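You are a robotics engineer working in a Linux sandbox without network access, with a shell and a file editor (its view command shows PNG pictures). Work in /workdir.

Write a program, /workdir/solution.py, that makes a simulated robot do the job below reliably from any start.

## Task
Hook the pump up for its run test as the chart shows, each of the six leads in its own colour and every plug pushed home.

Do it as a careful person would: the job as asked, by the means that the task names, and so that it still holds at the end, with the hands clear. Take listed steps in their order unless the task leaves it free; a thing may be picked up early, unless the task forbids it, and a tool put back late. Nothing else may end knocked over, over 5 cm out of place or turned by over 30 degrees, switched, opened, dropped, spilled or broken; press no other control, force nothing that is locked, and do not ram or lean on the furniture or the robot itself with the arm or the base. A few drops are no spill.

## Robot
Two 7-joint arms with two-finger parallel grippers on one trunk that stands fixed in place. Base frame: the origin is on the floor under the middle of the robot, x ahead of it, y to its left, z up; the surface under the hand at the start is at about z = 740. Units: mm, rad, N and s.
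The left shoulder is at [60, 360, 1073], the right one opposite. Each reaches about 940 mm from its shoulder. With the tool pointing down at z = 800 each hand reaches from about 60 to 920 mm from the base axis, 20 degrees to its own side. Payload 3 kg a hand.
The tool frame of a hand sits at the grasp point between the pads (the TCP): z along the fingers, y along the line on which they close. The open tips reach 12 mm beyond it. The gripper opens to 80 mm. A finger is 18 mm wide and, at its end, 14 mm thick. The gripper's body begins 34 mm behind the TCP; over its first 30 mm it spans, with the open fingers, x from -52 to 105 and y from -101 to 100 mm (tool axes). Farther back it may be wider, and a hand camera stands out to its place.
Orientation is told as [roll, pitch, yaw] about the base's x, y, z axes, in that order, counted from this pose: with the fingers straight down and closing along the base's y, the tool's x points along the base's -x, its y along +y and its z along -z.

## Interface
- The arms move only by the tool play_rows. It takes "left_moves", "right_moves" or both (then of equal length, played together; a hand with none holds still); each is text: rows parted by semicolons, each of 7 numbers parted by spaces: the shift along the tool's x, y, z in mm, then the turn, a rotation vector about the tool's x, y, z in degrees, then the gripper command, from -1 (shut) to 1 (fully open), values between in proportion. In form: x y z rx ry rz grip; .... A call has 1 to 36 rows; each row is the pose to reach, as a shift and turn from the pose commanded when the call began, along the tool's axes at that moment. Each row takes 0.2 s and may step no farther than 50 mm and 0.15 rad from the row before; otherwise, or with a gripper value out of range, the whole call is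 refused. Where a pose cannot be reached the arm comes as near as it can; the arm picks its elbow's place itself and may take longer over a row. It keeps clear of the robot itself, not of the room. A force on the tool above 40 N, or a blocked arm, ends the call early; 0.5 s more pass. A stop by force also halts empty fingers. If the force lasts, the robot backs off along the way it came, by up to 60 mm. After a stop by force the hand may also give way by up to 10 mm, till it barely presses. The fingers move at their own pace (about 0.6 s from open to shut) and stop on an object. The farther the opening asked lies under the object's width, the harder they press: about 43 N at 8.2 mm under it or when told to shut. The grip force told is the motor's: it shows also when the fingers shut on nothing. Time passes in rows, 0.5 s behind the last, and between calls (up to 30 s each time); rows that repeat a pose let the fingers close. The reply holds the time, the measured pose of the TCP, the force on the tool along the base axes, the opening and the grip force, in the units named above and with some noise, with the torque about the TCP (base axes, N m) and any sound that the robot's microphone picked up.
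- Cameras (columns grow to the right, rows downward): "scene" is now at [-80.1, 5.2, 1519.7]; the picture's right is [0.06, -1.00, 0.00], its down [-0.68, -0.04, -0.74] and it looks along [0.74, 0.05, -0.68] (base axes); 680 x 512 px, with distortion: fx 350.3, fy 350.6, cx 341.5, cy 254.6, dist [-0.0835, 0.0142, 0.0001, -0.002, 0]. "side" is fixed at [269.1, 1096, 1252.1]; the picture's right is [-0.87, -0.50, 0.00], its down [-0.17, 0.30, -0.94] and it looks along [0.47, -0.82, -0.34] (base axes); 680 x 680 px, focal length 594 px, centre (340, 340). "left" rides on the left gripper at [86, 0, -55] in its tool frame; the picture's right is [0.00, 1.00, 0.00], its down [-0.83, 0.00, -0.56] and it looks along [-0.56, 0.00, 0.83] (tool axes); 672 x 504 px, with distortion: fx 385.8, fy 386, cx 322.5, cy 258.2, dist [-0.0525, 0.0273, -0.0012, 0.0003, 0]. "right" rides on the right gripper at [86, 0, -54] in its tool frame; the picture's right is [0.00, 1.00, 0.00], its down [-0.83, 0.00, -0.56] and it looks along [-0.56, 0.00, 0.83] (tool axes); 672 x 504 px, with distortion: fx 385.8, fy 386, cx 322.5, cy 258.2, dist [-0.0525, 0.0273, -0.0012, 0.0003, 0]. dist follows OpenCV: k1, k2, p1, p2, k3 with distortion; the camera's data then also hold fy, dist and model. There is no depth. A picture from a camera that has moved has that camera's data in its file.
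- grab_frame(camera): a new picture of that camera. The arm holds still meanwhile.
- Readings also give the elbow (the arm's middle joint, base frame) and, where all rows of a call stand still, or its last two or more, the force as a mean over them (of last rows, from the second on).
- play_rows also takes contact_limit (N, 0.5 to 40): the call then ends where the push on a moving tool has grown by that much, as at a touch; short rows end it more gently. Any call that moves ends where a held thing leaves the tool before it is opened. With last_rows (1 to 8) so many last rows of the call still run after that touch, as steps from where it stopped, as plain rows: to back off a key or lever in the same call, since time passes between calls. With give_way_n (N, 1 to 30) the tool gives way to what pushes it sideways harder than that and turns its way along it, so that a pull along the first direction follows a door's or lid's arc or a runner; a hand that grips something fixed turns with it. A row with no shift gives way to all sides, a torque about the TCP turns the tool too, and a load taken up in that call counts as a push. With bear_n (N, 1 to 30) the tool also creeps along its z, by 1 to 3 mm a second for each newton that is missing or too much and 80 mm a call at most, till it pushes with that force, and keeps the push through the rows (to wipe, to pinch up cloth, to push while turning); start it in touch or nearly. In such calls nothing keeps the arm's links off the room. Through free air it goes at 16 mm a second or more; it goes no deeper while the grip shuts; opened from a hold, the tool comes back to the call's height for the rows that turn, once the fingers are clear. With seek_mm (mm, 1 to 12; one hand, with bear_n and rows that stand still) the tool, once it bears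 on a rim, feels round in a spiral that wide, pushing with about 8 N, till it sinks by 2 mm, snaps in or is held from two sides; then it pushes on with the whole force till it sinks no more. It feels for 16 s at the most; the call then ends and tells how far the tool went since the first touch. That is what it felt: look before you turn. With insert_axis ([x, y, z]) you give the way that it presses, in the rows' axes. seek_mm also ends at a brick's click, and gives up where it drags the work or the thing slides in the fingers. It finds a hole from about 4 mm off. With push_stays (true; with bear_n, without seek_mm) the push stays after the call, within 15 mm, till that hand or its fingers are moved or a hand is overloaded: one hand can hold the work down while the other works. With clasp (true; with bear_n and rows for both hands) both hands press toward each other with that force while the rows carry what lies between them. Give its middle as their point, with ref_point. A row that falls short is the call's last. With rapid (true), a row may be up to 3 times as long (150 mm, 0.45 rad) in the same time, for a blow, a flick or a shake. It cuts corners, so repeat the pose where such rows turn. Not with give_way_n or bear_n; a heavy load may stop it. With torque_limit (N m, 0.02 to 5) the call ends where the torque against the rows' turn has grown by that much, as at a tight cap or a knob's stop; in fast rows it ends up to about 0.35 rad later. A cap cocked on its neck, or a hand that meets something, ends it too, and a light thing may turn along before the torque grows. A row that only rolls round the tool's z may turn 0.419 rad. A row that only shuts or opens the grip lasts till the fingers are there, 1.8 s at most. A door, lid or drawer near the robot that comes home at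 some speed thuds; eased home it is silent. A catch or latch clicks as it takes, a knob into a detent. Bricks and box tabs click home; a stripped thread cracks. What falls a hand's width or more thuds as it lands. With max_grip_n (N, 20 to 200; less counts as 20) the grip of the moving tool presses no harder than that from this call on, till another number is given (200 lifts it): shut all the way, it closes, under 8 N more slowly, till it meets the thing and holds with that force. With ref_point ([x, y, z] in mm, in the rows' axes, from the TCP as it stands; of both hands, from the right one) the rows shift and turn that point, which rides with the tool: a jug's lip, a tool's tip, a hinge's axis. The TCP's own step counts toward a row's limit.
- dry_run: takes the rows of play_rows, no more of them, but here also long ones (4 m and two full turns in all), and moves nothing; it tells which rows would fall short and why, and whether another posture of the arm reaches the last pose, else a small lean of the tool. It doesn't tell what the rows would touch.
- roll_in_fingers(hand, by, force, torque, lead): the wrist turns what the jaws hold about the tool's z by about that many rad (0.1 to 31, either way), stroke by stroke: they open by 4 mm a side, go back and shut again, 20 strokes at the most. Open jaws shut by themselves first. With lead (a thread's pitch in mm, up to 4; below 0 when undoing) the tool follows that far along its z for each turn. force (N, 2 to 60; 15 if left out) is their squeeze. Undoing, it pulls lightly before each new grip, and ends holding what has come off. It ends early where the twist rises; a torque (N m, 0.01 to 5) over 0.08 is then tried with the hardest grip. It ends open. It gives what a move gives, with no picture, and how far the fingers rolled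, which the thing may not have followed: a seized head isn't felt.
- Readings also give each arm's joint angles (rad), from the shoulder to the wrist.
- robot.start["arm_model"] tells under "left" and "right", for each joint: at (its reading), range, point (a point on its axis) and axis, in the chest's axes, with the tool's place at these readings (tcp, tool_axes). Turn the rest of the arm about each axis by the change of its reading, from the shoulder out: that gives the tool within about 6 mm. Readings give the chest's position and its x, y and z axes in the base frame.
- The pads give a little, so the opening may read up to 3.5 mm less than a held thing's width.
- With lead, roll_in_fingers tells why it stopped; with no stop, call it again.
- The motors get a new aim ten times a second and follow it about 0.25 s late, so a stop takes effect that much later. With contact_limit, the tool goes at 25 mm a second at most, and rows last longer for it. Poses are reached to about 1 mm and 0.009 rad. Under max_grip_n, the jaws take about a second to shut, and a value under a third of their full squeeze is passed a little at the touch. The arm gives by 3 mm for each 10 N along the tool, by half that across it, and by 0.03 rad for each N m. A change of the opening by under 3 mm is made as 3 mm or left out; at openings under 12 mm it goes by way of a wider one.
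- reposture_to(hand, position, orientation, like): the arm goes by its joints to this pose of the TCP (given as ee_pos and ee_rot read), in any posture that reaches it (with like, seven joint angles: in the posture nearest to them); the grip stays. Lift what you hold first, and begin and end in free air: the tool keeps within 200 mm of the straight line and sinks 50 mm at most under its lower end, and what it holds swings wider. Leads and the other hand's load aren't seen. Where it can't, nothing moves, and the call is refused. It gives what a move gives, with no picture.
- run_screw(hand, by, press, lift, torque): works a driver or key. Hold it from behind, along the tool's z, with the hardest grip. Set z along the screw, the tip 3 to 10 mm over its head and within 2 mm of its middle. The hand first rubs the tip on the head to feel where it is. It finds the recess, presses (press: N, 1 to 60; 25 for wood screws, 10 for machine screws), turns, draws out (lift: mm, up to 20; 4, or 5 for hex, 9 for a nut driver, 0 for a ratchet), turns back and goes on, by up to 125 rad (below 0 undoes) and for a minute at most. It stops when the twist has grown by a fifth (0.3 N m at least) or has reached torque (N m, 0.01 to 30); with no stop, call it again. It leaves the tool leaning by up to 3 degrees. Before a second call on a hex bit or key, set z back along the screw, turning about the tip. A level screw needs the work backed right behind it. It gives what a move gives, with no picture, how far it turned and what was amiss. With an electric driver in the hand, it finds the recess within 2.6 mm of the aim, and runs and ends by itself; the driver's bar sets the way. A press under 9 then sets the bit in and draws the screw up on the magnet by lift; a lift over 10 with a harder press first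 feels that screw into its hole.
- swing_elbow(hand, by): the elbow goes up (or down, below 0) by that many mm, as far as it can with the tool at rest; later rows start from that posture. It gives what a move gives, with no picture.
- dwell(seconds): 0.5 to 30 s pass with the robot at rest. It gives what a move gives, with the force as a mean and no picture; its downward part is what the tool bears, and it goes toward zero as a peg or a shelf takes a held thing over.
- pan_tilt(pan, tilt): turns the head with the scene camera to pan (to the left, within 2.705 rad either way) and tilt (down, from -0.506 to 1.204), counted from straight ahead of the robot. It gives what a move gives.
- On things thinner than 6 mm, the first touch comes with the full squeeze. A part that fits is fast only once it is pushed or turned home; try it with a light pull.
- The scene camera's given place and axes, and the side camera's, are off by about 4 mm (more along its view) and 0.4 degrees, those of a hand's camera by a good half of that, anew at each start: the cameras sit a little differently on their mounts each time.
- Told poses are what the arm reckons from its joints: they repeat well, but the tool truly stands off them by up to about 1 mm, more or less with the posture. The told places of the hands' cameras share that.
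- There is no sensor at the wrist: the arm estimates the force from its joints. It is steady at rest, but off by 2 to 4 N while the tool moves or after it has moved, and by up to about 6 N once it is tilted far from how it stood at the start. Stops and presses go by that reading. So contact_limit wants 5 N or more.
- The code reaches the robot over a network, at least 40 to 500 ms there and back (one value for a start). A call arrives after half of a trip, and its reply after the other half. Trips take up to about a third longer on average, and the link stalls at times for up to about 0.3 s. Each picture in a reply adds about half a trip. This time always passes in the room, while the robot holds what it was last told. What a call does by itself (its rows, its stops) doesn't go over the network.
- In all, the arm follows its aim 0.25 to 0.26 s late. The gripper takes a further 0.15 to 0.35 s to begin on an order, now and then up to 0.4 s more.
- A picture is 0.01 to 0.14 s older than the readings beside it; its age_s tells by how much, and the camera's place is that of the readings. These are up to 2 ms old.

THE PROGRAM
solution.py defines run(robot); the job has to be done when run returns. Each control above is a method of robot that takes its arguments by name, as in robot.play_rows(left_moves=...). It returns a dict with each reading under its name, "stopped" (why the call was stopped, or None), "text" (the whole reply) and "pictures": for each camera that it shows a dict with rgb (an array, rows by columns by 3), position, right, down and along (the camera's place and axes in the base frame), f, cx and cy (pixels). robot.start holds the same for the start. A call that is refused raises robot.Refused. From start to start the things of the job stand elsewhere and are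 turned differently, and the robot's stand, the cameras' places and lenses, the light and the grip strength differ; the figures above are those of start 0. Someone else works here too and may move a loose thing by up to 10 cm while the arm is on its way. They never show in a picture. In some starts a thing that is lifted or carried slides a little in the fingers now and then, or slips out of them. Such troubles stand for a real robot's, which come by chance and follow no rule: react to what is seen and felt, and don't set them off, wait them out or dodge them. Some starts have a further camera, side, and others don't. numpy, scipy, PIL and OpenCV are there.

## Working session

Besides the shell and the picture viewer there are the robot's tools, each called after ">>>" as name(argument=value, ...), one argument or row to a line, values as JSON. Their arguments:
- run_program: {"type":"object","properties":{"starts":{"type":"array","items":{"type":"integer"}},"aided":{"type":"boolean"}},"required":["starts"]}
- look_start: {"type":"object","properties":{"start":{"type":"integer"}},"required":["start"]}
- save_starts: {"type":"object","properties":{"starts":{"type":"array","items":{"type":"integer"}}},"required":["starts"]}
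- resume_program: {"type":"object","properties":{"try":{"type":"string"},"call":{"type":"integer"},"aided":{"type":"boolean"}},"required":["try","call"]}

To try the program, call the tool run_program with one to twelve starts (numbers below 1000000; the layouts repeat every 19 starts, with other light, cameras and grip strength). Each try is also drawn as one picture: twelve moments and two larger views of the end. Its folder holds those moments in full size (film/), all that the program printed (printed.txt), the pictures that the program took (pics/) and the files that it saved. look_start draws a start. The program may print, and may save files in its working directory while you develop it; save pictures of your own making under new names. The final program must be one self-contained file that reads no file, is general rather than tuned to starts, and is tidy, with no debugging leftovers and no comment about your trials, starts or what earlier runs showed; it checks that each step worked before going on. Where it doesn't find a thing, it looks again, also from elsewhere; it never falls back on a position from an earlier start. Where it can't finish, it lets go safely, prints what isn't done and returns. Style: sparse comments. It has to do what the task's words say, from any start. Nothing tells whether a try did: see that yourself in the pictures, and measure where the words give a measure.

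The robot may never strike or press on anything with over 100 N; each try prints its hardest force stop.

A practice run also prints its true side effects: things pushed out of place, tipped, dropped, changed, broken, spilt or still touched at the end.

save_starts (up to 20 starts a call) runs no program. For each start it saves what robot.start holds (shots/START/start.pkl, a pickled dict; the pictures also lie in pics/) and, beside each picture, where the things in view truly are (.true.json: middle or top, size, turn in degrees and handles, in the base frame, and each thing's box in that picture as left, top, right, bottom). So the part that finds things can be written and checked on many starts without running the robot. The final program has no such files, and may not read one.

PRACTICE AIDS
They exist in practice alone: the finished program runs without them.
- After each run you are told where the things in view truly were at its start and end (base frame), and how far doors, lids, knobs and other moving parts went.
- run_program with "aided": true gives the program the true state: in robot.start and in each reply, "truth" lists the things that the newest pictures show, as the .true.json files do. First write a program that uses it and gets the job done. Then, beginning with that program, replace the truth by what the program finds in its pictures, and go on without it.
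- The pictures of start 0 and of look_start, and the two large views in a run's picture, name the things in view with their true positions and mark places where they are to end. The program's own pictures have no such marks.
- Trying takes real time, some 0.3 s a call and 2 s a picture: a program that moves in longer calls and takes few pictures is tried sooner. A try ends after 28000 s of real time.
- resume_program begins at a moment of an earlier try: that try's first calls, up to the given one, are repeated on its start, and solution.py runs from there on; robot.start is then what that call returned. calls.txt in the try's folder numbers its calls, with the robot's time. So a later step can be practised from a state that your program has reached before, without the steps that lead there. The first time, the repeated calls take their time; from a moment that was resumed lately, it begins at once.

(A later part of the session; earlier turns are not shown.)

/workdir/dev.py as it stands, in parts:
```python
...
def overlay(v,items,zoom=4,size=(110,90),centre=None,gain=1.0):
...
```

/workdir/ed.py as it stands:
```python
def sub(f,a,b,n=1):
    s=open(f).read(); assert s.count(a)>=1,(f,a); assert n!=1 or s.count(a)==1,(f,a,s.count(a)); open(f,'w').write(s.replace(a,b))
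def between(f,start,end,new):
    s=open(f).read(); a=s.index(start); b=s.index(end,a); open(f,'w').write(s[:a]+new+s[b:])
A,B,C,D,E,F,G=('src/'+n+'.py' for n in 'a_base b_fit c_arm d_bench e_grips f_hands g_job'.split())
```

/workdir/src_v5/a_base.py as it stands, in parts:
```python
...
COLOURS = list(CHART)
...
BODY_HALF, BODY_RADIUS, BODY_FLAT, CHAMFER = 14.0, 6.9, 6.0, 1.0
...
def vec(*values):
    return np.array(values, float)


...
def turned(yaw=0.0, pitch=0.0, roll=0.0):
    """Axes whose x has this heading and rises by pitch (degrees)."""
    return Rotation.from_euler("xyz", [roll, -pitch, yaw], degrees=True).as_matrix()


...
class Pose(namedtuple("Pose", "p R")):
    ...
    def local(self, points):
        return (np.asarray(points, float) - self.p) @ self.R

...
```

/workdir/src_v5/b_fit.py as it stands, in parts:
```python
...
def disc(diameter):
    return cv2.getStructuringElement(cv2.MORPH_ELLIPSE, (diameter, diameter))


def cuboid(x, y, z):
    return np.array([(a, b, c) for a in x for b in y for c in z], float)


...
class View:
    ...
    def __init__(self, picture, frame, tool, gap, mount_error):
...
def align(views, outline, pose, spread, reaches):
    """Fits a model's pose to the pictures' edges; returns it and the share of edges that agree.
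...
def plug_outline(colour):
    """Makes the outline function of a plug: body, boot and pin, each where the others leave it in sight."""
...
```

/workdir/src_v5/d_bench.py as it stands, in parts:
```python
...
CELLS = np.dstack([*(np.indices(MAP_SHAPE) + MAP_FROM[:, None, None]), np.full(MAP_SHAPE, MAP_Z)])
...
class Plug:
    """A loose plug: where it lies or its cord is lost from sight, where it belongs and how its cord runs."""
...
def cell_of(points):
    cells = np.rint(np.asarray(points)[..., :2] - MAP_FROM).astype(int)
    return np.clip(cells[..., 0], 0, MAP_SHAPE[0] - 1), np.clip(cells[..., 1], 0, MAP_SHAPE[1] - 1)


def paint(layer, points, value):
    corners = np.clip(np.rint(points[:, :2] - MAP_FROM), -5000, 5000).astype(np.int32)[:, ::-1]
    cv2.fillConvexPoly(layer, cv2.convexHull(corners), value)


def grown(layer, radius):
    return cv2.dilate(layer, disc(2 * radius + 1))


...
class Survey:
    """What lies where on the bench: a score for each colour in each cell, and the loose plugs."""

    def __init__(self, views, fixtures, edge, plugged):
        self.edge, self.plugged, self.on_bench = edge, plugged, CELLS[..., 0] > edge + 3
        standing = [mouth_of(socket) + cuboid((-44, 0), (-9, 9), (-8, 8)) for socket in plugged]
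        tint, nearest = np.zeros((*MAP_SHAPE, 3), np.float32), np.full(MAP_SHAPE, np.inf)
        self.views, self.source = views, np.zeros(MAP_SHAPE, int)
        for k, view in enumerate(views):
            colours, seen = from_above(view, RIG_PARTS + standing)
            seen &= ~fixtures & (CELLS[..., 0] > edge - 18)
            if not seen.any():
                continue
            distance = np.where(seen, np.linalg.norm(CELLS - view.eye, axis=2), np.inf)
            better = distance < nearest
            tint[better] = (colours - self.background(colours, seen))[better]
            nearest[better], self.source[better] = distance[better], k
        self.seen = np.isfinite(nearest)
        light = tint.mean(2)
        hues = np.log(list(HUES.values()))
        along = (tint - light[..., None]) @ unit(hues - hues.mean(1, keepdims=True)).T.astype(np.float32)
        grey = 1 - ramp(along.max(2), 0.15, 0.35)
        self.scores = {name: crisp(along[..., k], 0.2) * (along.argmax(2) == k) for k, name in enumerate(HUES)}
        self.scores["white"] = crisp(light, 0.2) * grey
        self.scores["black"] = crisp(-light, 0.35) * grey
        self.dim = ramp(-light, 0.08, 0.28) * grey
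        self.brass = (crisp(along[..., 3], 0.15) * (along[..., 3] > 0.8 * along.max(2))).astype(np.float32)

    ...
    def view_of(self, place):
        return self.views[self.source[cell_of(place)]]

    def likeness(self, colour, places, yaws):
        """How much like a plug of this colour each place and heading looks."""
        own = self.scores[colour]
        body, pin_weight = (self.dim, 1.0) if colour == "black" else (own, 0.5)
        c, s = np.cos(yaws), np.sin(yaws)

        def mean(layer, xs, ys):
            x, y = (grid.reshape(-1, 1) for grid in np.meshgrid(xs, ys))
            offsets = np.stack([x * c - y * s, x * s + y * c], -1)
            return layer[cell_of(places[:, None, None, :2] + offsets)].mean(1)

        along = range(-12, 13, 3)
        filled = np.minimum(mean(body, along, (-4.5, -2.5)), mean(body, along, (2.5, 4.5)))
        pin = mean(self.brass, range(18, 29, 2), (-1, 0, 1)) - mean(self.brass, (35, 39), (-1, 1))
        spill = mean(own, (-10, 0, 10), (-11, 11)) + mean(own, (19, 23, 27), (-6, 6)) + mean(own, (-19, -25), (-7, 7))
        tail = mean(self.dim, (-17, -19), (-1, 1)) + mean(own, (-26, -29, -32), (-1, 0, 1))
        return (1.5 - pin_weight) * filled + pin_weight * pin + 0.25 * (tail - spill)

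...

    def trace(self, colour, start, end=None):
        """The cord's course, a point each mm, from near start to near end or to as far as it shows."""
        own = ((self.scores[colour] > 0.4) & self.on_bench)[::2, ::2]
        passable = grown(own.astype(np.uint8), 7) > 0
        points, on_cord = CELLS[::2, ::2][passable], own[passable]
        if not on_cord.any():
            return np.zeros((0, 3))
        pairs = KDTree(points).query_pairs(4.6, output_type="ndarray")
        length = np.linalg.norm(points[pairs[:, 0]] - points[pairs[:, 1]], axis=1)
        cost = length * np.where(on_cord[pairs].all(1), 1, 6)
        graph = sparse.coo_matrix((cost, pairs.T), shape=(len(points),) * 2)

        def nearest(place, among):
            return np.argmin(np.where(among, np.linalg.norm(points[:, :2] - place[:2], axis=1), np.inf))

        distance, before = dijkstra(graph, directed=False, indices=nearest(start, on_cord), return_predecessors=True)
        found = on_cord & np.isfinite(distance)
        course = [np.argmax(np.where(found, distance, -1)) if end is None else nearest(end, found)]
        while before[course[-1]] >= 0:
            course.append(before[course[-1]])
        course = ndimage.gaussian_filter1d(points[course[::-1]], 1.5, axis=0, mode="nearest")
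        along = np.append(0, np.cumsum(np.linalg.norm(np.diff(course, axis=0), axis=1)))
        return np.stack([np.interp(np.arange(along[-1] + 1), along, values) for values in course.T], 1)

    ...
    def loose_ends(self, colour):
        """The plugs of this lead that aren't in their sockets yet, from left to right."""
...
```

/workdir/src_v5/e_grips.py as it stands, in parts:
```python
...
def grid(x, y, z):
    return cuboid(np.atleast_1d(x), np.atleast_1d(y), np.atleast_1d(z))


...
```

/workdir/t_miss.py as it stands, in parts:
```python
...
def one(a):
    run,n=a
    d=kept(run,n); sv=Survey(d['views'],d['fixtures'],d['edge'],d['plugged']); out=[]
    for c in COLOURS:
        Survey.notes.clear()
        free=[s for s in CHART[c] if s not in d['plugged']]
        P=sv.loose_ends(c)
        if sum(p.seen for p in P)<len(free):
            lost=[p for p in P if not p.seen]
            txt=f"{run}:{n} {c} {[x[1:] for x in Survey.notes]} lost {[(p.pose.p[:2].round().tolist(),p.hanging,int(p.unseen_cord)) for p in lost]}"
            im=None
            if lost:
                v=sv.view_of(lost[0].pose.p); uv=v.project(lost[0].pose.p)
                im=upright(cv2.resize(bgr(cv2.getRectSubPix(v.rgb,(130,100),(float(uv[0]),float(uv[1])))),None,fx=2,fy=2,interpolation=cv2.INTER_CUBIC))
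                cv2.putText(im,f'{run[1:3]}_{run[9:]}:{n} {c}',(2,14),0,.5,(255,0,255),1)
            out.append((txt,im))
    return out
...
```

View /workdir/v/a.png

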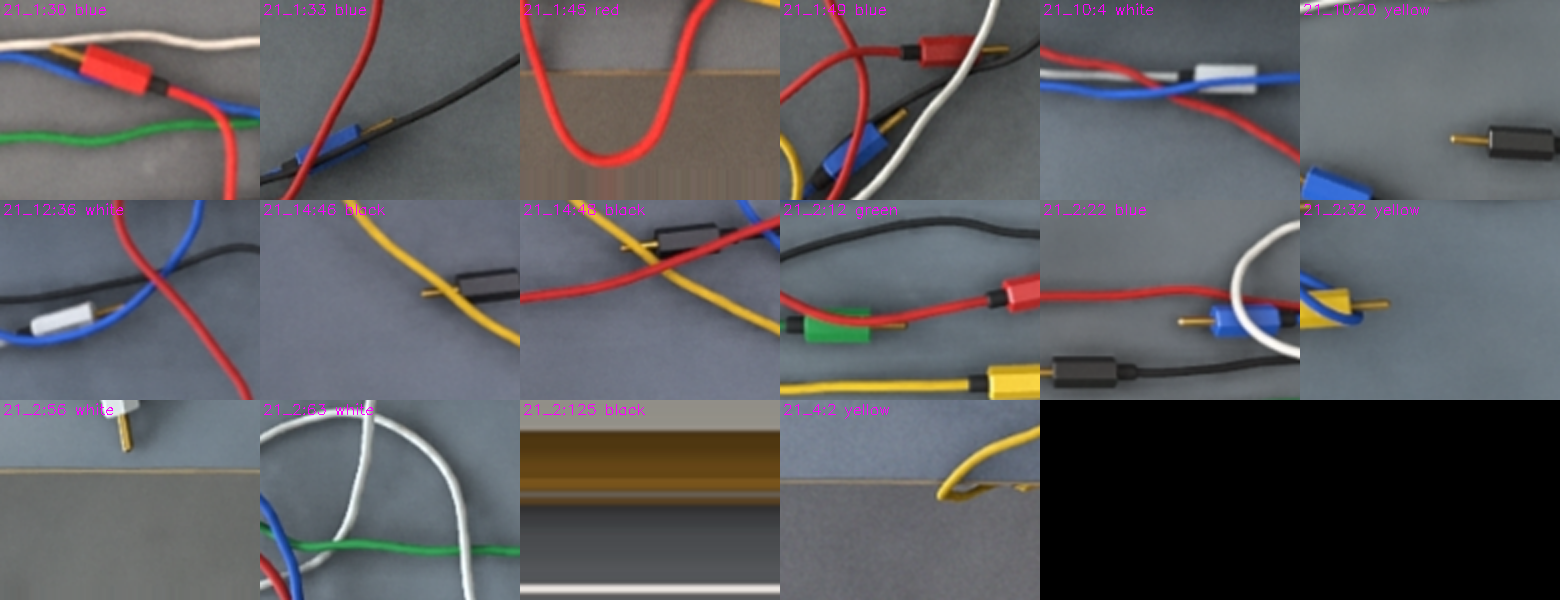

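```bash
cd /workdir && python3 - <<'EOF'
from ed import *
between(D, "    def likeness(self, colour, places, yaws):", "    def trace(self", '''    def likeness(self, colour, places, yaws, lenient):
        """How much like a plug of this colour each place and heading looks; if lenient, other cords may cross it."""
        own = self.scores[colour]
        body, pin_weight = (self.dim, 1.0) if colour == "black" else (own, 0.5)
        brass, c, s = self.brass, np.cos(yaws), np.sin(yaws)
        if lenient:
            others = grown(np.max([score for name, score in self.scores.items() if name != colour], 0), 1)
            body, brass = np.maximum(body, 0.6 * others), np.maximum(brass, 0.35 * others)

        def mean(layer, xs, ys):
            x, y = (grid.reshape(-1, 1) for grid in np.meshgrid(xs, ys))
            offsets = np.stack([x * c - y * s, x * s + y * c], -1)
            return layer[cell_of(places[:, None, None, :2] + offsets)].mean(1)

        along = range(-12, 13, 3)
        filled = np.minimum(mean(body, along, (-4.5, -2.5)), mean(body, along, (2.5, 4.5)))
        pin = mean(brass, range(18, 29, 2), (-1, 0, 1)) - mean(self.brass, (35, 39), (-1, 1))
        spill = mean(own, (-10, 0, 10), (-11, 11)) + mean(own, (19, 23, 27), (-6, 6)) + mean(own, (-19, -25), (-7, 7))
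        tail = mean(self.dim, (-17, -19), (-1, 1)) + mean(own, (-26, -29, -32), (-1, 0, 1))
        return (1.5 - pin_weight) * filled + pin_weight * pin + 0.25 * (tail - spill)

    def candidates(self, colour, lenient, known):
        """Plugs of this colour apart from the known ones, the most likely first."""
        body = self.dim if colour == "black" else self.scores[colour]
        likely = cv2.filter2D(body.astype(np.float32), -1, disc(11) / disc(11).sum()) > (0.52 if lenient else 0.6)
        if colour == "black":
            likely &= (cv2.dilate(self.brass, np.ones((41, 41))) > 0.8) & (CELLS[..., 0] < -8 * lenient)
        places, yaws = CELLS[::2, ::2][likely[::2, ::2]][:3000], np.radians(np.arange(0, 360, 6))
        poses = [plug.pose for plug in known]
        for _ in range(5):
            for pose in poses:
                near = np.abs(pose.local(places))
                places = places[(near[:, 0] > 24) | (near[:, 1] > 9)]
            likeness = self.likeness(colour, places, yaws, lenient) if len(places) else np.zeros(1)
            self.notes.append((colour, round(float(likeness.max()), 2), lenient))  #dev
            if likeness.max() < (1.0 if lenient else 1.1):
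                return
            at, yaw = np.unravel_index(likeness.argmax(), likeness.shape)
            poses = [Pose(vec(*places[at, :2], BODY_FLAT), turned(np.degrees(yaws[yaw])))]
            spread = vec(3, 2, 0.01, 0.01, 0.01, 5)
            fitted, share = align([self.view_of(poses[0].p)], plug_outline(colour), poses[0], spread, (4, 2.5, 2))
            self.notes.append((colour, "share", round(share, 2)))  #dev
            if likeness.max() + share > (1.3 if lenient else 1.65):
                yield Plug(colour, fitted if share > 0.4 else poses[0])

    def find_plugs(self, colour, count):
        if colour == "black":
            _, labels, stats, _ = cv2.connectedComponentsWithStats((self.brass > 0.5).astype(np.uint8))
            self.brass[grown((stats[:, 2:4].max(1) > 30)[labels].astype(np.uint8) * (labels > 0), 1) > 0] = 0
        plugs = []
        for lenient in (False, True)[:1 + self.lenient]:
            for plug in islice(self.candidates(colour, lenient, plugs), count - len(plugs)):
                plugs.append(plug)
                paint(self.brass, plug.pose.at(cuboid((-16, 33), (-7, 7), (0,))), 0)
        return plugs

''')
sub(D, "    def __init__(self, views, fixtures, edge, plugged):\n        self.edge, self.plugged, self.on_bench = edge, plugged, CELLS[..., 0] > edge + 3\n",
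       "    def __init__(self, views, fixtures, edge, plugged):\n        self.edge, self.plugged, self.on_bench = edge, plugged, CELLS[..., 0] > edge + 3\n        self.lenient = len(views) > 2\n")
sub(D, """        passable = grown(own.astype(np.uint8), 7) > 0
""", """        passable = (grown(own.astype(np.uint8), 7) > 0) | (np.abs(CELLS[::2, ::2, 0] - self.edge) < 3)
""")
EOF
python3 - <<'EOF'
import re
s=open('/workdir/t_miss.py').read()
s=s.replace("if sum(p.seen for p in P)<len(free):","if any(x[2] is True for x in Survey.notes):").replace("lost=[p for p in P if not p.seen]","""lost=[p for p in P if not p.seen]; found=not lost and sum(p.seen for p in P)==len(free)
            if found:
                sv2=Survey(d['views'],d['fixtures'],d['edge'],d['plugged']); sv2.lenient=False; N=list(Survey.notes)
                Q=[q for cc in COLOURS[:COLOURS.index(c)+1] for q in sv2.loose_ends(cc) if q.seen and cc==c]; Survey.notes[:]=N
                lost=[p for p in P if all(np.linalg.norm(p.pose.p-q.pose.p)>3 for q in Q)]""")
s=s.replace("                cv2.putText(im,","                if found: im=overlay(v,[(lost[0].pose,plug_outline(c))],zoom=2,size=(130,100))\n                cv2.putText(im,")
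s=s.replace("{[x[1:] for x in Survey.notes]} lost","{[x[1] if x[1]!='share' else x[2] for x in Survey.notes[[x[2] is True for x in Survey.notes].index(True):]]} {found} lost").replace("(p.pose.p[:2].round().tolist(),p.hanging,int(p.unseen_cord))","(p.pose.p[:2].round().tolist(),int(p.hanging),int(p.unseen_cord))")
open('/workdir/t_miss.py','w').write(s)
EOF
python3 t_miss.py 021 018 2>&1 | cut -c1-130
```

```text
96
021_start1:30 blue [1.1, 0.38] True lost [([-186.0, 8.0], 0, 0)]
021_start1:41 blue [1.18, 0.33] True lost [([-140.0, -90.0], 0, 0)]
021_start1:45 red [1.77, 0.94] True lost [([-141.0, 157.0], 0, 0)]
021_start1:45 blue [1.12, 0.29] True lost [([-172.0, -28.0], 0, 0)]
021_start1:49 blue [1.23, 0.76] True lost [([-122.0, -123.0], 0, 0)]
021_start10:4 white [1.2, 0.69] True lost [([-52.0, -183.0], 0, 0)]
021_start10:20 yellow [1.12, 0.43] True lost [([-194.0, 32.0], 0, 0)]
021_start10:24 yellow [0.96] False lost []
021_start12:36 white [1.08, 0.37] True lost [([-90.0, -80.0], 0, 0)]
021_start14:46 black [1.14, 0.52] True lost [([-140.0, 65.0], 0, 0)]
021_start14:48 black [1.14, 0.16] True lost [([-142.0, -4.0], 0, 0)]
021_start14:54 black [1.01, 0.38] True lost [([-138.0, 14.0], 0, 0)]
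021_start14:58 black [1.0] False lost [([-164.0, 204.0], 0, 0)]
021_start2:12 green [1.13, 0.79] True lost [([-176.0, -204.0], 0, 0)]
021_start2:14 green [1.41, 0.62] True lost [([-175.0, -203.0], 0, 0)]
021_start2:22 blue [1.25, 0.69] True lost [([-129.0, 109.0], 0, 0)]
021_start2:32 yellow [1.28, 0.74] True lost [([-197.0, -282.0], 0, 0)]
021_start2:56 white [1.26, 0.44] True lost [([-210.0, -39.0], 0, 0)]
021_start2:63 white [1.15, 0.36] True lost [([-226.0, -46.0], 0, 0)]
021_start2:125 black [1.3, 0.3] True lost [([-128.0, -160.0], 0, 0)]
021_start4:2 yellow [1.14, 0.38] True lost [([-194.0, -140.0], 0, 0)]
018_start1:2 blue [0.95] False lost [([-52.0, -39.0], 0, 86)]
018_start1:6 blue [0.73] False lost [([-50.0, -40.0], 0, 83)]
018_start1:8 blue [0.59] False lost [([-60.0, -72.0], 0, 38)]
018_start1:38 blue [1.0, 0.26, 0.9] False lost [([-70.0, -120.0], 0, 0)]
018_start1:40 blue [1.04, 0.21, 0.85] False lost [([-65.0, -129.0], 0, 0)]
018_start1:40 white [1.2, 0.76] True lost [([-106.0, -20.0], 0, 0)]
018_start1:48 white [1.23, 0.3] True lost [([64.0, 596.0], 0, 0)]
018_start1:52 blue [1.09, 0.21] True lost [([-110.0, -34.0], 0, 0)]
018_start2:14 red [1.14, 0.77] True lost [([-102.0, 30.0], 0, 0)]
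018_start2:14 blue [1.04, 0.88] True lost [([-111.0, -198.0], 0, 0)]
018_start2:25 red [1.18, 0.28] True lost [([-16.0, -300.0], 0, 0)]
018_start2:26 red [1.19, 0.34] True lost [([-136.0, -286.0], 0, 0)]
018_start2:27 red [1.12, 0.22] True lost [([-106.0, -300.0], 0, 0)]
018_start2:29 white [1.12, 0.44] True lost [([7.0, -610.0], 0, 0)]
018_start2:30 white [1.01, 0.57] True lost [([5.0, -639.0], 0, 0)]
018_start2:31 red [1.19, 0.35] True lost [([-132.0, -256.0], 0, 0)]
018_start2:32 red [1.12, 0.24] True lost [([-116.0, -316.0], 0, 0)]
018_start2:32 white [0.74] False lost [([-3.0, 205.0], 0, 100)]
018_start2:34 white [0.74] False lost [([1.0, 206.0], 0, 100)]
018_start2:35 red [1.33, 0.32] True lost [([-46.0, -118.0], 0, 0)]
018_start2:37 red [1.12, 0.35] True lost [([-136.0, -310.0], 0, 0)]
018_start2:42 white [1.04, 0.38] True lost [([70.0, -634.0], 0, 0)]
018_start3:39 white [1.34, 1.0] True lost [([-30.0, -19.0], 0, 0)]
018_start4:2 yellow [1.08, 0.38] True lost [([-194.0, -142.0], 0, 0)]
018_start4:6 blue [1.06, 0.97] True lost [([-125.0, 233.0], 0, 0)]
018_start4:10 black [1.49, 0.74] True lost [([-161.0, 228.0], 0, 0)]
018_start4:12 red [1.18, 0.27] True lost [([-150.0, 12.0], 0, 0)]
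018_start4:24 yellow [1.33, 0.5] True lost [([-153.0, -4.0], 0, 0)]
018_start4:32 yellow [1.4, 0.41] True lost [([-13.0, 140.0], 0, 0)]
018_start4:44 red [1.29, 0.46] True lost [([-36.0, -7.0], 0, 0)]
018_start4:46 red [1.31, 0.67] True lost [([-47.0, 0.0], 0, 0)]
018_start4:54 blue [1.2, 0.82] True lost [([-131.0, -72.0], 0, 0)]
018_start4:58 blue [1.22, 0.33] True lost [([-136.0, -76.0], 0, 0)]
018_start4:70 yellow [1.36, 0.96] True lost [([-145.0, -57.0], 0, 0)]
018_start7:12 blue [1.15, 0.9] True lost [([-155.0, -155.0], 0, 0)]
018_start8:42 blue [1.14, 0.79] True lost [([-118.0, -146.0], 0, 0)]
018_start8:60 red [1.31, 0.9] True lost [([-157.0, 172.0], 0, 0)]
```

View /workdir/v/a.png

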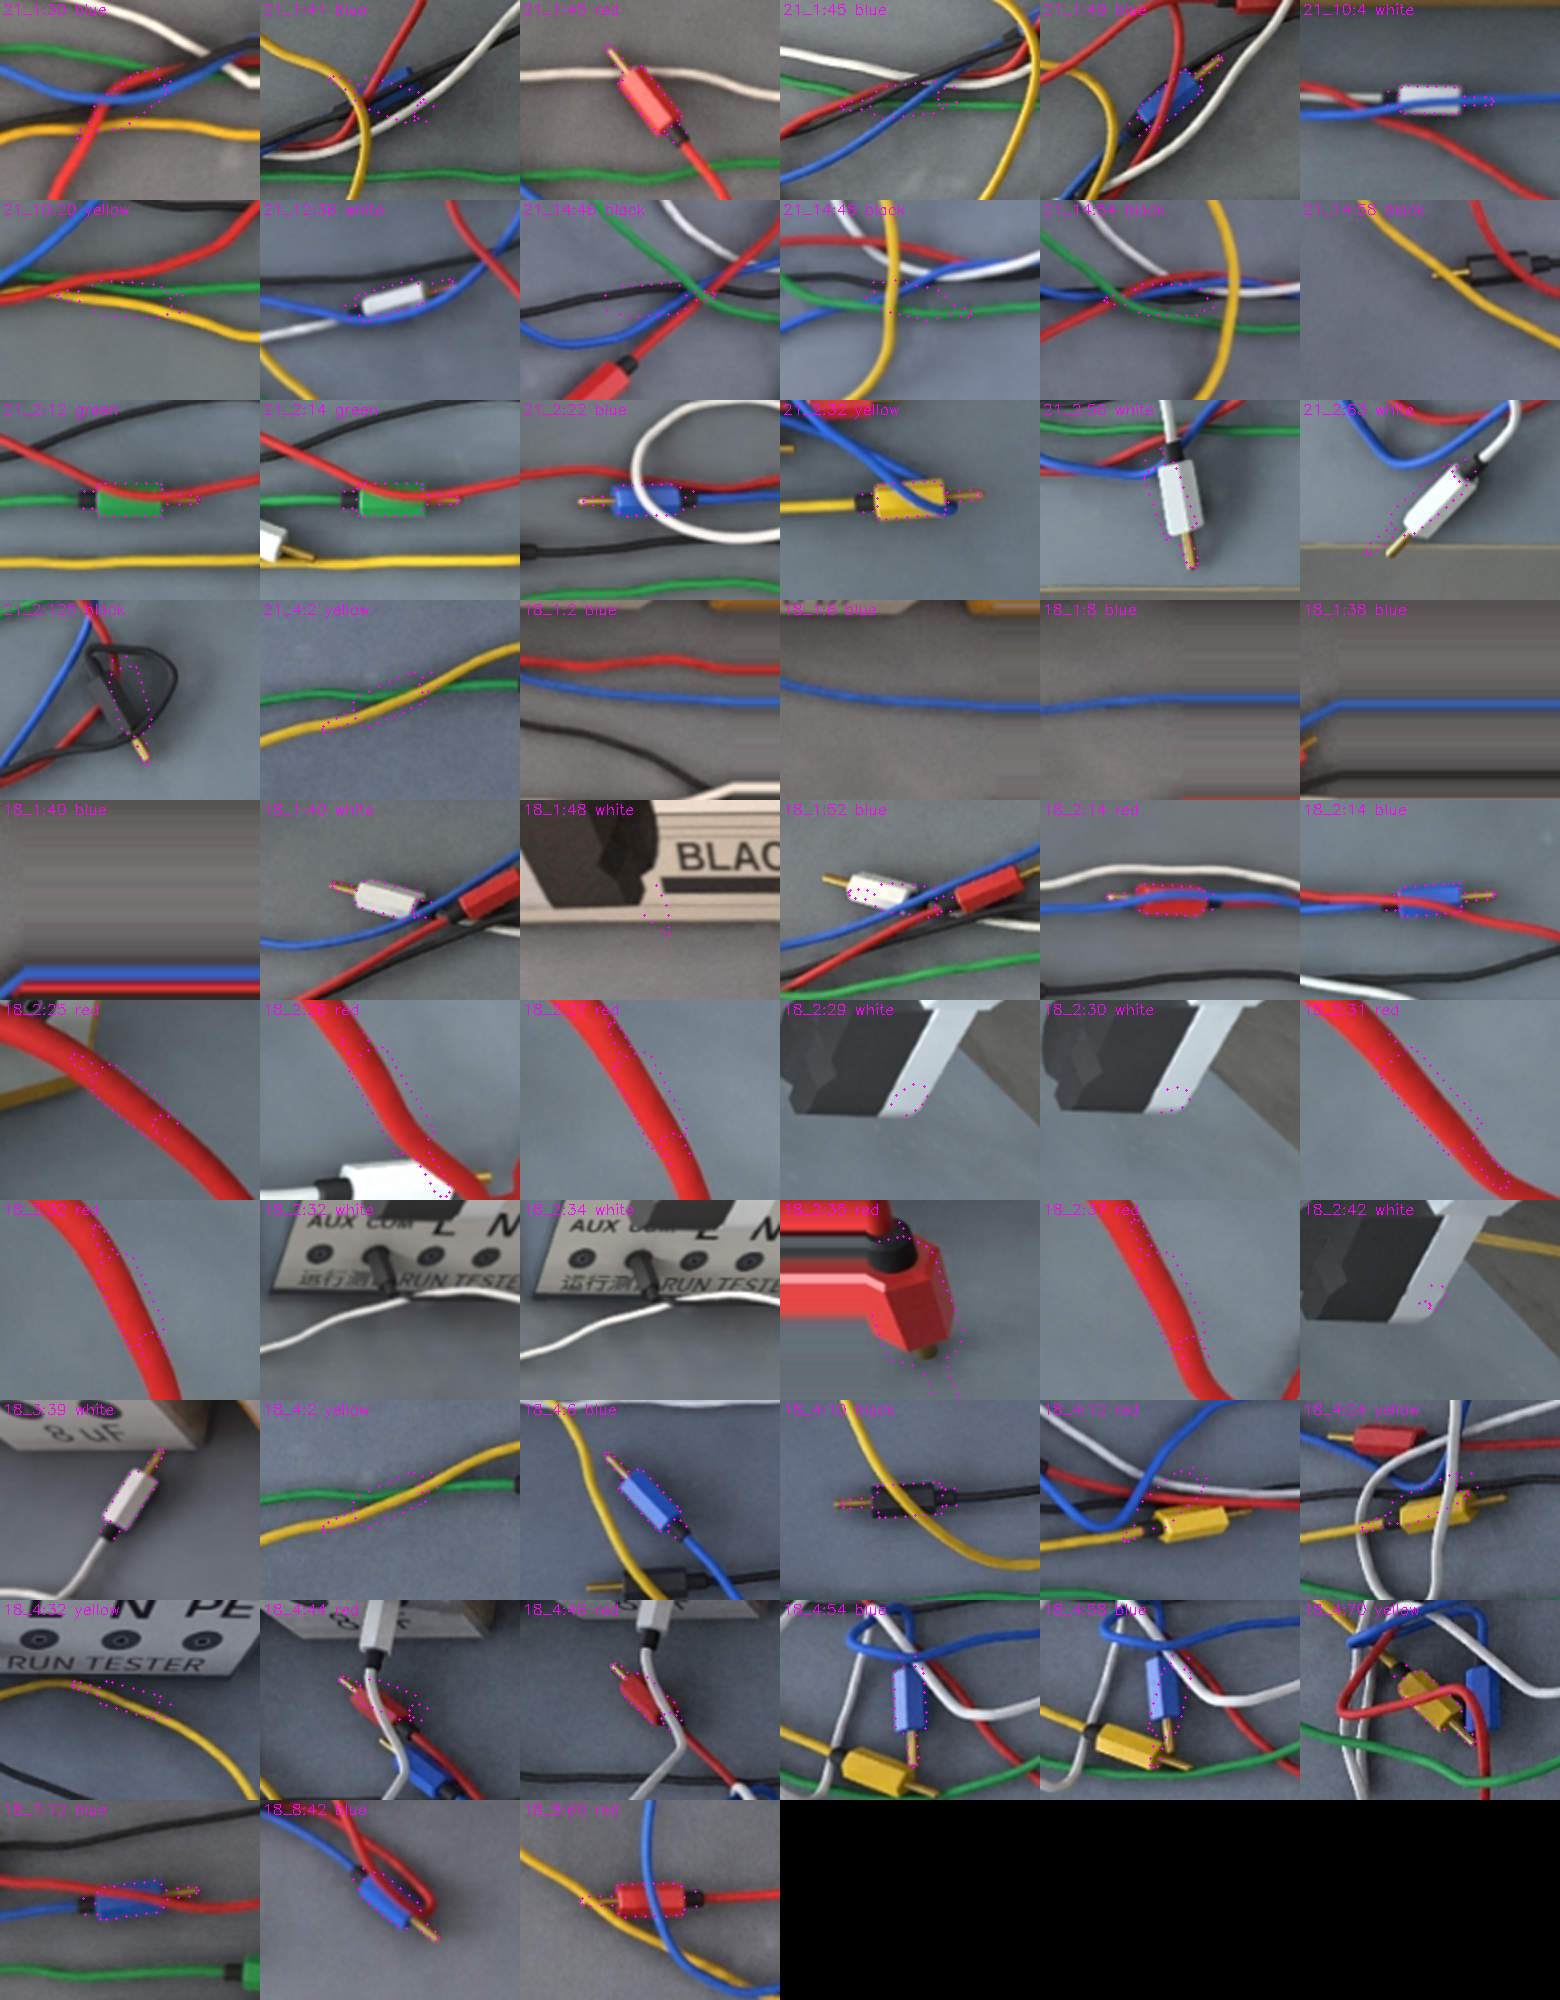

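```bash
cd /workdir; wc -l src/*.py; cat src/a_base.py src/c_arm.py
```

```text
  108 src/a_base.py
  296 src/b_fit.py
  196 src/c_arm.py
  274 src/d_bench.py
  207 src/e_grips.py
  217 src/f_hands.py
  417 src/g_job.py
   45 src/z_dev.py
 1760 total
"""Hook the pump up for its run test: six leads, twelve plugs, as the chart shows."""
from collections import Counter, namedtuple
from itertools import islice

import cv2
import numpy as np
from scipy import ndimage, sparse
from scipy.sparse.csgraph import dijkstra
from scipy.spatial import KDTree
from scipy.spatial.transform import Rotation

CHART = {
    "red": ("tester L", "pump U1"),
    "blue": ("tester N", "pump U2"),
    "green": ("tester PE", "pump PE"),
    "yellow": ("tester AUX", "capacitor C1"),
    "white": ("capacitor C2", "pump Z1"),
    "black": ("tester COM", "pump Z2"),
}
COLOURS = list(CHART)
COLOUR_OF = {socket: colour for colour, sockets in CHART.items() for socket in sockets}
BENCH_Z = 740.0
HANDS = {"left": 1, "right": -1}

# The rig's frame: on the bench under the middle of the socket row, x into the boxes, y to the left.
SOCKETS = {
    "tester AUX": 266, "tester COM": 228, "tester L": 190, "tester N": 152, "tester PE": 114,
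    "capacitor C1": 19, "capacitor C2": -19,
    "pump U1": -114, "pump U2": -152, "pump Z1": -190, "pump Z2": -228, "pump PE": -266,
}
SOCKET_Z, SOCKET_RADIUS = 42.0, 9.0
BOXES, BOX_DEPTH = ((87, 293, 142), (-51, 51, 107), (-293, -87, 107)), 130  # y from, y to, height

# A plug's frame: in the middle of its hexagonal body, x toward the pin.
BODY_HALF, BODY_RADIUS, BODY_FLAT, CHAMFER = 14.0, 6.9, 6.0, 1.0
PIN_TIP, PIN_RADIUS = 30.0, 2.0
BOOT_END, BOOT_RADIUS = -22.0, 3.5
CORD_RADIUS, CORD_LENGTH = 2.0, 510.0

# The hand, in tool axes.
PAD_HALF, PAD_TIP, PAD_TOP, PAD_THICK, PAD_STEP, FINGER_THICK = 8.8, 12.0, -6.0, 9.3, 0.9, 14.0
CAMERA_AT = (85.5, 0.0, -54.5)
TOOL_DOWN = np.diag([-1.0, 1.0, -1.0])
FORWARD, _, UP = np.eye(3)


def vec(*values):
    return np.array(values, float)


def unit(v):
    return v / (np.linalg.norm(v, axis=-1, keepdims=True) + 1e-9)


def heading(direction):
    return np.degrees(np.arctan2(direction[1], direction[0]))


def toward(degrees):
    angle = np.radians(degrees)
    return np.stack([np.cos(angle), np.sin(angle), 0 * angle], -1)


def wrap(degrees):
    return (degrees + 180) % 360 - 180


def turned(yaw=0.0, pitch=0.0, roll=0.0):
    """Axes whose x has this heading and rises by pitch (degrees)."""
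    return Rotation.from_euler("xyz", [roll, -pitch, yaw], degrees=True).as_matrix()


def tool_axes(yaw, pitch):
    """The hand with its camera behind and its fingers slanting ahead by pitch."""
    return turned(yaw, pitch) @ TOOL_DOWN


class Pose(namedtuple("Pose", "p R")):
    def at(self, local):
        return np.asarray(local, float) @ self.R.T + self.p

    def local(self, points):
        return (np.asarray(points, float) - self.p) @ self.R

    def then(self, other):
        return Pose(self.at(other.p), self.R @ other.R)

    def inverse(self):
        return Pose(-self.p @ self.R, self.R.T)

    def moved(self, shift):
        return Pose(self.p + shift, self.R)

    def nudged(self, step):
        """Shifted by step[:3] and turned by step[3:], along its own axes."""
        return Pose(self.at(step[:3]), self.R @ Rotation.from_rotvec(step[3:]).as_matrix())

    def change_to(self, other):
        return np.append(self.local(other.p), Rotation.from_matrix(self.R.T @ other.R).as_rotvec())

    def swung(self, centre, rotvec):
        R = Rotation.from_rotvec(rotvec).as_matrix()
        return Pose(centre + R @ (self.p - centre), R @ self.R)


ORIGIN = Pose(np.zeros(3), np.eye(3))


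# ---------------------------------------------------------------- moving the arms

DEAD_HEADING = 137  # outward, degrees: a wrist can't turn through it
FELL_SHORT = "a hand fell short of its aim"


class Setback(Exception):
    """A step did not work; the job goes on with a fresh look."""


def padded(way, length):
    return list(way) + [way[-1]] * (length - len(way))


def camera_over(x, y, z, pitch):
    R = tool_axes(0, pitch)
    return Pose(vec(x, y, z) - R @ CAMERA_AT, R)


class Arm:
    def __init__(self, arms, name):
        self.arms, self.name, self.side = arms, name, HANDS[name]
        self.aim, self.opening = self.pose, self.gap
        self.easy_joints = self.reading("joint angles")
        self.mount_error = np.zeros(3)

    def reading(self, key):
        return self.arms.readings[f"{self.name}_{key}"]

    @property
    def pose(self):
        R = Rotation.from_euler("xyz", self.reading("ee_rot")).as_matrix() @ TOOL_DOWN
        return self.arms.frame.inverse().then(Pose(vec(*self.reading("ee_pos")), R))

    @property
    def gap(self):
        return self.reading("finger_gap")

    @property
    def force(self):
        return vec(*self.reading("force")) @ self.arms.frame.R

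    @property
    def rest(self):
        return self.arms.frame.inverse().then(camera_over(385, 450 * self.side, BENCH_Z + 400, 0))

    def look(self, reply=None):
        reply = reply or self.arms.robot.grab_frame(camera=self.name)
        return View(reply["pictures"][self.name], self.arms.frame, self.pose, self.gap, self.mount_error)

    def calibrate(self, reply=None):
        """Finds how far the camera sits off its given place, from where it sees the pads."""
        view = self.look(reply)
        seen, share = align([view], pad_outline, self.pose, vec(3, 3, 3, 0.01, 0.01, 0.01), (24, 12, 5, 2))
        if share > 0.8:
            self.mount_error = self.mount_error - self.pose.local(seen.p)
        return share > 0.8

    def angles(self, pose):
        """Roll, pitch and yaw, the yaw counted the way round that the wrist goes."""
        roll, pitch, yaw = Rotation.from_matrix(pose.R @ TOOL_DOWN).as_euler("xyz", degrees=True)
        return vec(roll, pitch, self.side * (DEAD_HEADING - (DEAD_HEADING - self.side * yaw) % 360))

    def rows_along(self, way, step, turn=8):
        rows, last = [], self.aim
        for pose in way:
            shift, swing = pose.p - last.p, self.angles(pose) - self.angles(last)
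            swing = wrap(swing) if abs(wrap(swing[2])) < 20 else swing
            count = int(np.ceil(max(np.linalg.norm(shift) / step, np.linalg.norm(swing) / turn, 1)))
            for share in np.arange(1, count + 1) / count:
                R = Rotation.from_euler("xyz", self.angles(last) + share * swing, degrees=True).as_matrix()
                rows.append(Pose(last.p + share * shift, R @ TOOL_DOWN))
            last = pose
        return rows

    def text(self, rows):
        changes = [self.aim.change_to(row) for row in rows]
        for before, change in zip(changes, changes[1:]):
            if np.linalg.norm(change[3:] - before[3:]) > np.pi:
                change[3:] -= 2 * np.pi * unit(change[3:])
        grip = min(self.opening / 40 - 1, 1)
        return "; ".join(" ".join(f"{v:.3f}" for v in (*c[:3], *np.degrees(c[3:]), grip)) for c in changes)

    def can_go(self, way):
        """Whether the arm could follow this way with the other one at rest."""
        if any(abs(wrap(self.side * self.angles(pose)[2] - DEAD_HEADING)) < 9 for pose in way):
            return False
        idle = self.arms.other(self)
        aside = idle.rows_along([idle.rest], 400, 50)
        rows = [self.aim] * len(aside) + self.rows_along(way, 400, 50)
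        reply = self.arms.robot.dry_run(**{f"{self.name}_moves": self.text(rows),
                                           f"{idle.name}_moves": idle.text(padded(aside, len(rows)))})
        return f"{self.name} hand would fall short" not in reply

    def untwist(self, pose):
        """Goes by its joints to this pose, in an easy posture."""
        pose = self.arms.frame.then(pose)
        self.arms.call("reposture_to", hand=self.name, position=pose.p.tolist(), like=self.easy_joints,
                       orientation=Rotation.from_matrix(pose.R @ TOOL_DOWN).as_euler("xyz").tolist())
        self.aim = self.pose

    def is_at(self, pose):
        miss = pose.change_to(self.pose)
        return np.linalg.norm(miss[:3]) < 4 and np.linalg.norm(miss[3:]) < 0.05

    def move(self, *way, opening=None, step=45, **options):
        """Goes through these poses; returns why it stopped short of the last, or None."""
        self.opening = self.opening if opening is None else opening
        return self.arms.move({self: way or [self.aim]}, step, **options)

    def go(self, *way, **options):
        stopped = self.move(*way, **options)
        if stopped:
            raise Setback(stopped)

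    def set_fingers(self, opening, **options):
        self.opening = opening
        self.arms.play({self: [self.aim]}, 45, **options)

    def touch_down(self, pose, beyond):
        """Sinks to this pose and feels a little beyond it; returns how far above it the hand came to rest."""
        self.go(pose.moved((0, 0, 17)), pose.moved((0, 0, 8)), step=13)
        for limit in (5, 8):
            self.move(pose.moved((0, 0, -beyond)), step=1.3, contact_limit=limit)
            if self.pose.p[2] < pose.p[2] + 2.5:
                break
        return self.pose.p[2] - pose.p[2]

    def come_clear(self):
        """Lifts the open hand from among the leads. A cord that clings to a pad is slackened and drawn off its tip."""
        self.aim = self.pose
        for back in (6, 45, 70, 20):
            if not self.move(self.aim.moved((-back, 0, max(230 - self.aim.p[2], 40))), step=15, contact_limit=14):
                return
            x, _, z = self.aim.p
            slack = self.aim.moved(25 * unit(vec(max(-60 - x, 0), 0, min(70 - z, 0))))
            self.move(slack, opening=max(self.opening, 50 * (z > 60)), contact_limit=14)
            if self.aim.p[2] > 80:
                tilt = Rotation.align_vectors([unit(vec(1.4, 0, -1))], [self.aim.R[:, 2]])[0].as_rotvec()
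                self.move(self.aim.swung(self.aim.p, tilt), contact_limit=20)


class Arms:
    def __init__(self, robot):
        self.robot, self.readings = robot, robot.start
        self.frame = ORIGIN
        self.snapped = False
        self.both = [Arm(self, name) for name in HANDS]

    def __iter__(self):
        return iter(self.both)

    def work_in(self, frame):
        """From now on poses and pictures are told in this frame."""
        self.frame = self.frame.then(frame)
        for arm in self:
            arm.aim = frame.inverse().then(arm.aim)

    def other(self, arm):
        return self.both[arm is self.both[0]]

    def call(self, tool, **arguments):
        self.readings = getattr(self.robot, tool)(**arguments)
        self.snapped |= "snap" in self.readings["text"]
        return self.readings["stopped"]

    def play(self, ways, step, **options):
        rows = {arm: arm.rows_along(way, step) for arm, way in ways.items()}
        length = max(map(len, rows.values()))
        for first in range(0, length, 36):
            batch = {arm: padded(way, length)[first:first + 36] for arm, way in rows.items()}
            stopped = self.call("play_rows", **{f"{a.name}_moves": a.text(r) for a, r in batch.items()}, **options)
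            for arm, played in batch.items():
                arm.aim = arm.pose if stopped or "bear_n" in options else played[-1]
            if stopped:
                return stopped
        return None

    def move(self, ways, step=45, **options):
        """Moves the hands through free air, or until they touch; returns why they stopped short, or None."""
        for _ in range(2):
            stopped = self.play(ways, step, **options)
            if stopped or "contact_limit" in options or "bear_n" in options:
                return stopped
            late = {}
            for arm, way in ways.items():
                if arm.is_at(arm.aim):
                    arm.aim = arm.aim.nudged(0.25 * arm.aim.change_to(arm.pose))
                else:
                    arm.aim, late[arm] = arm.pose, way[-1:]
            if not late:
                return None
            ways = late
        return FELL_SHORT
```

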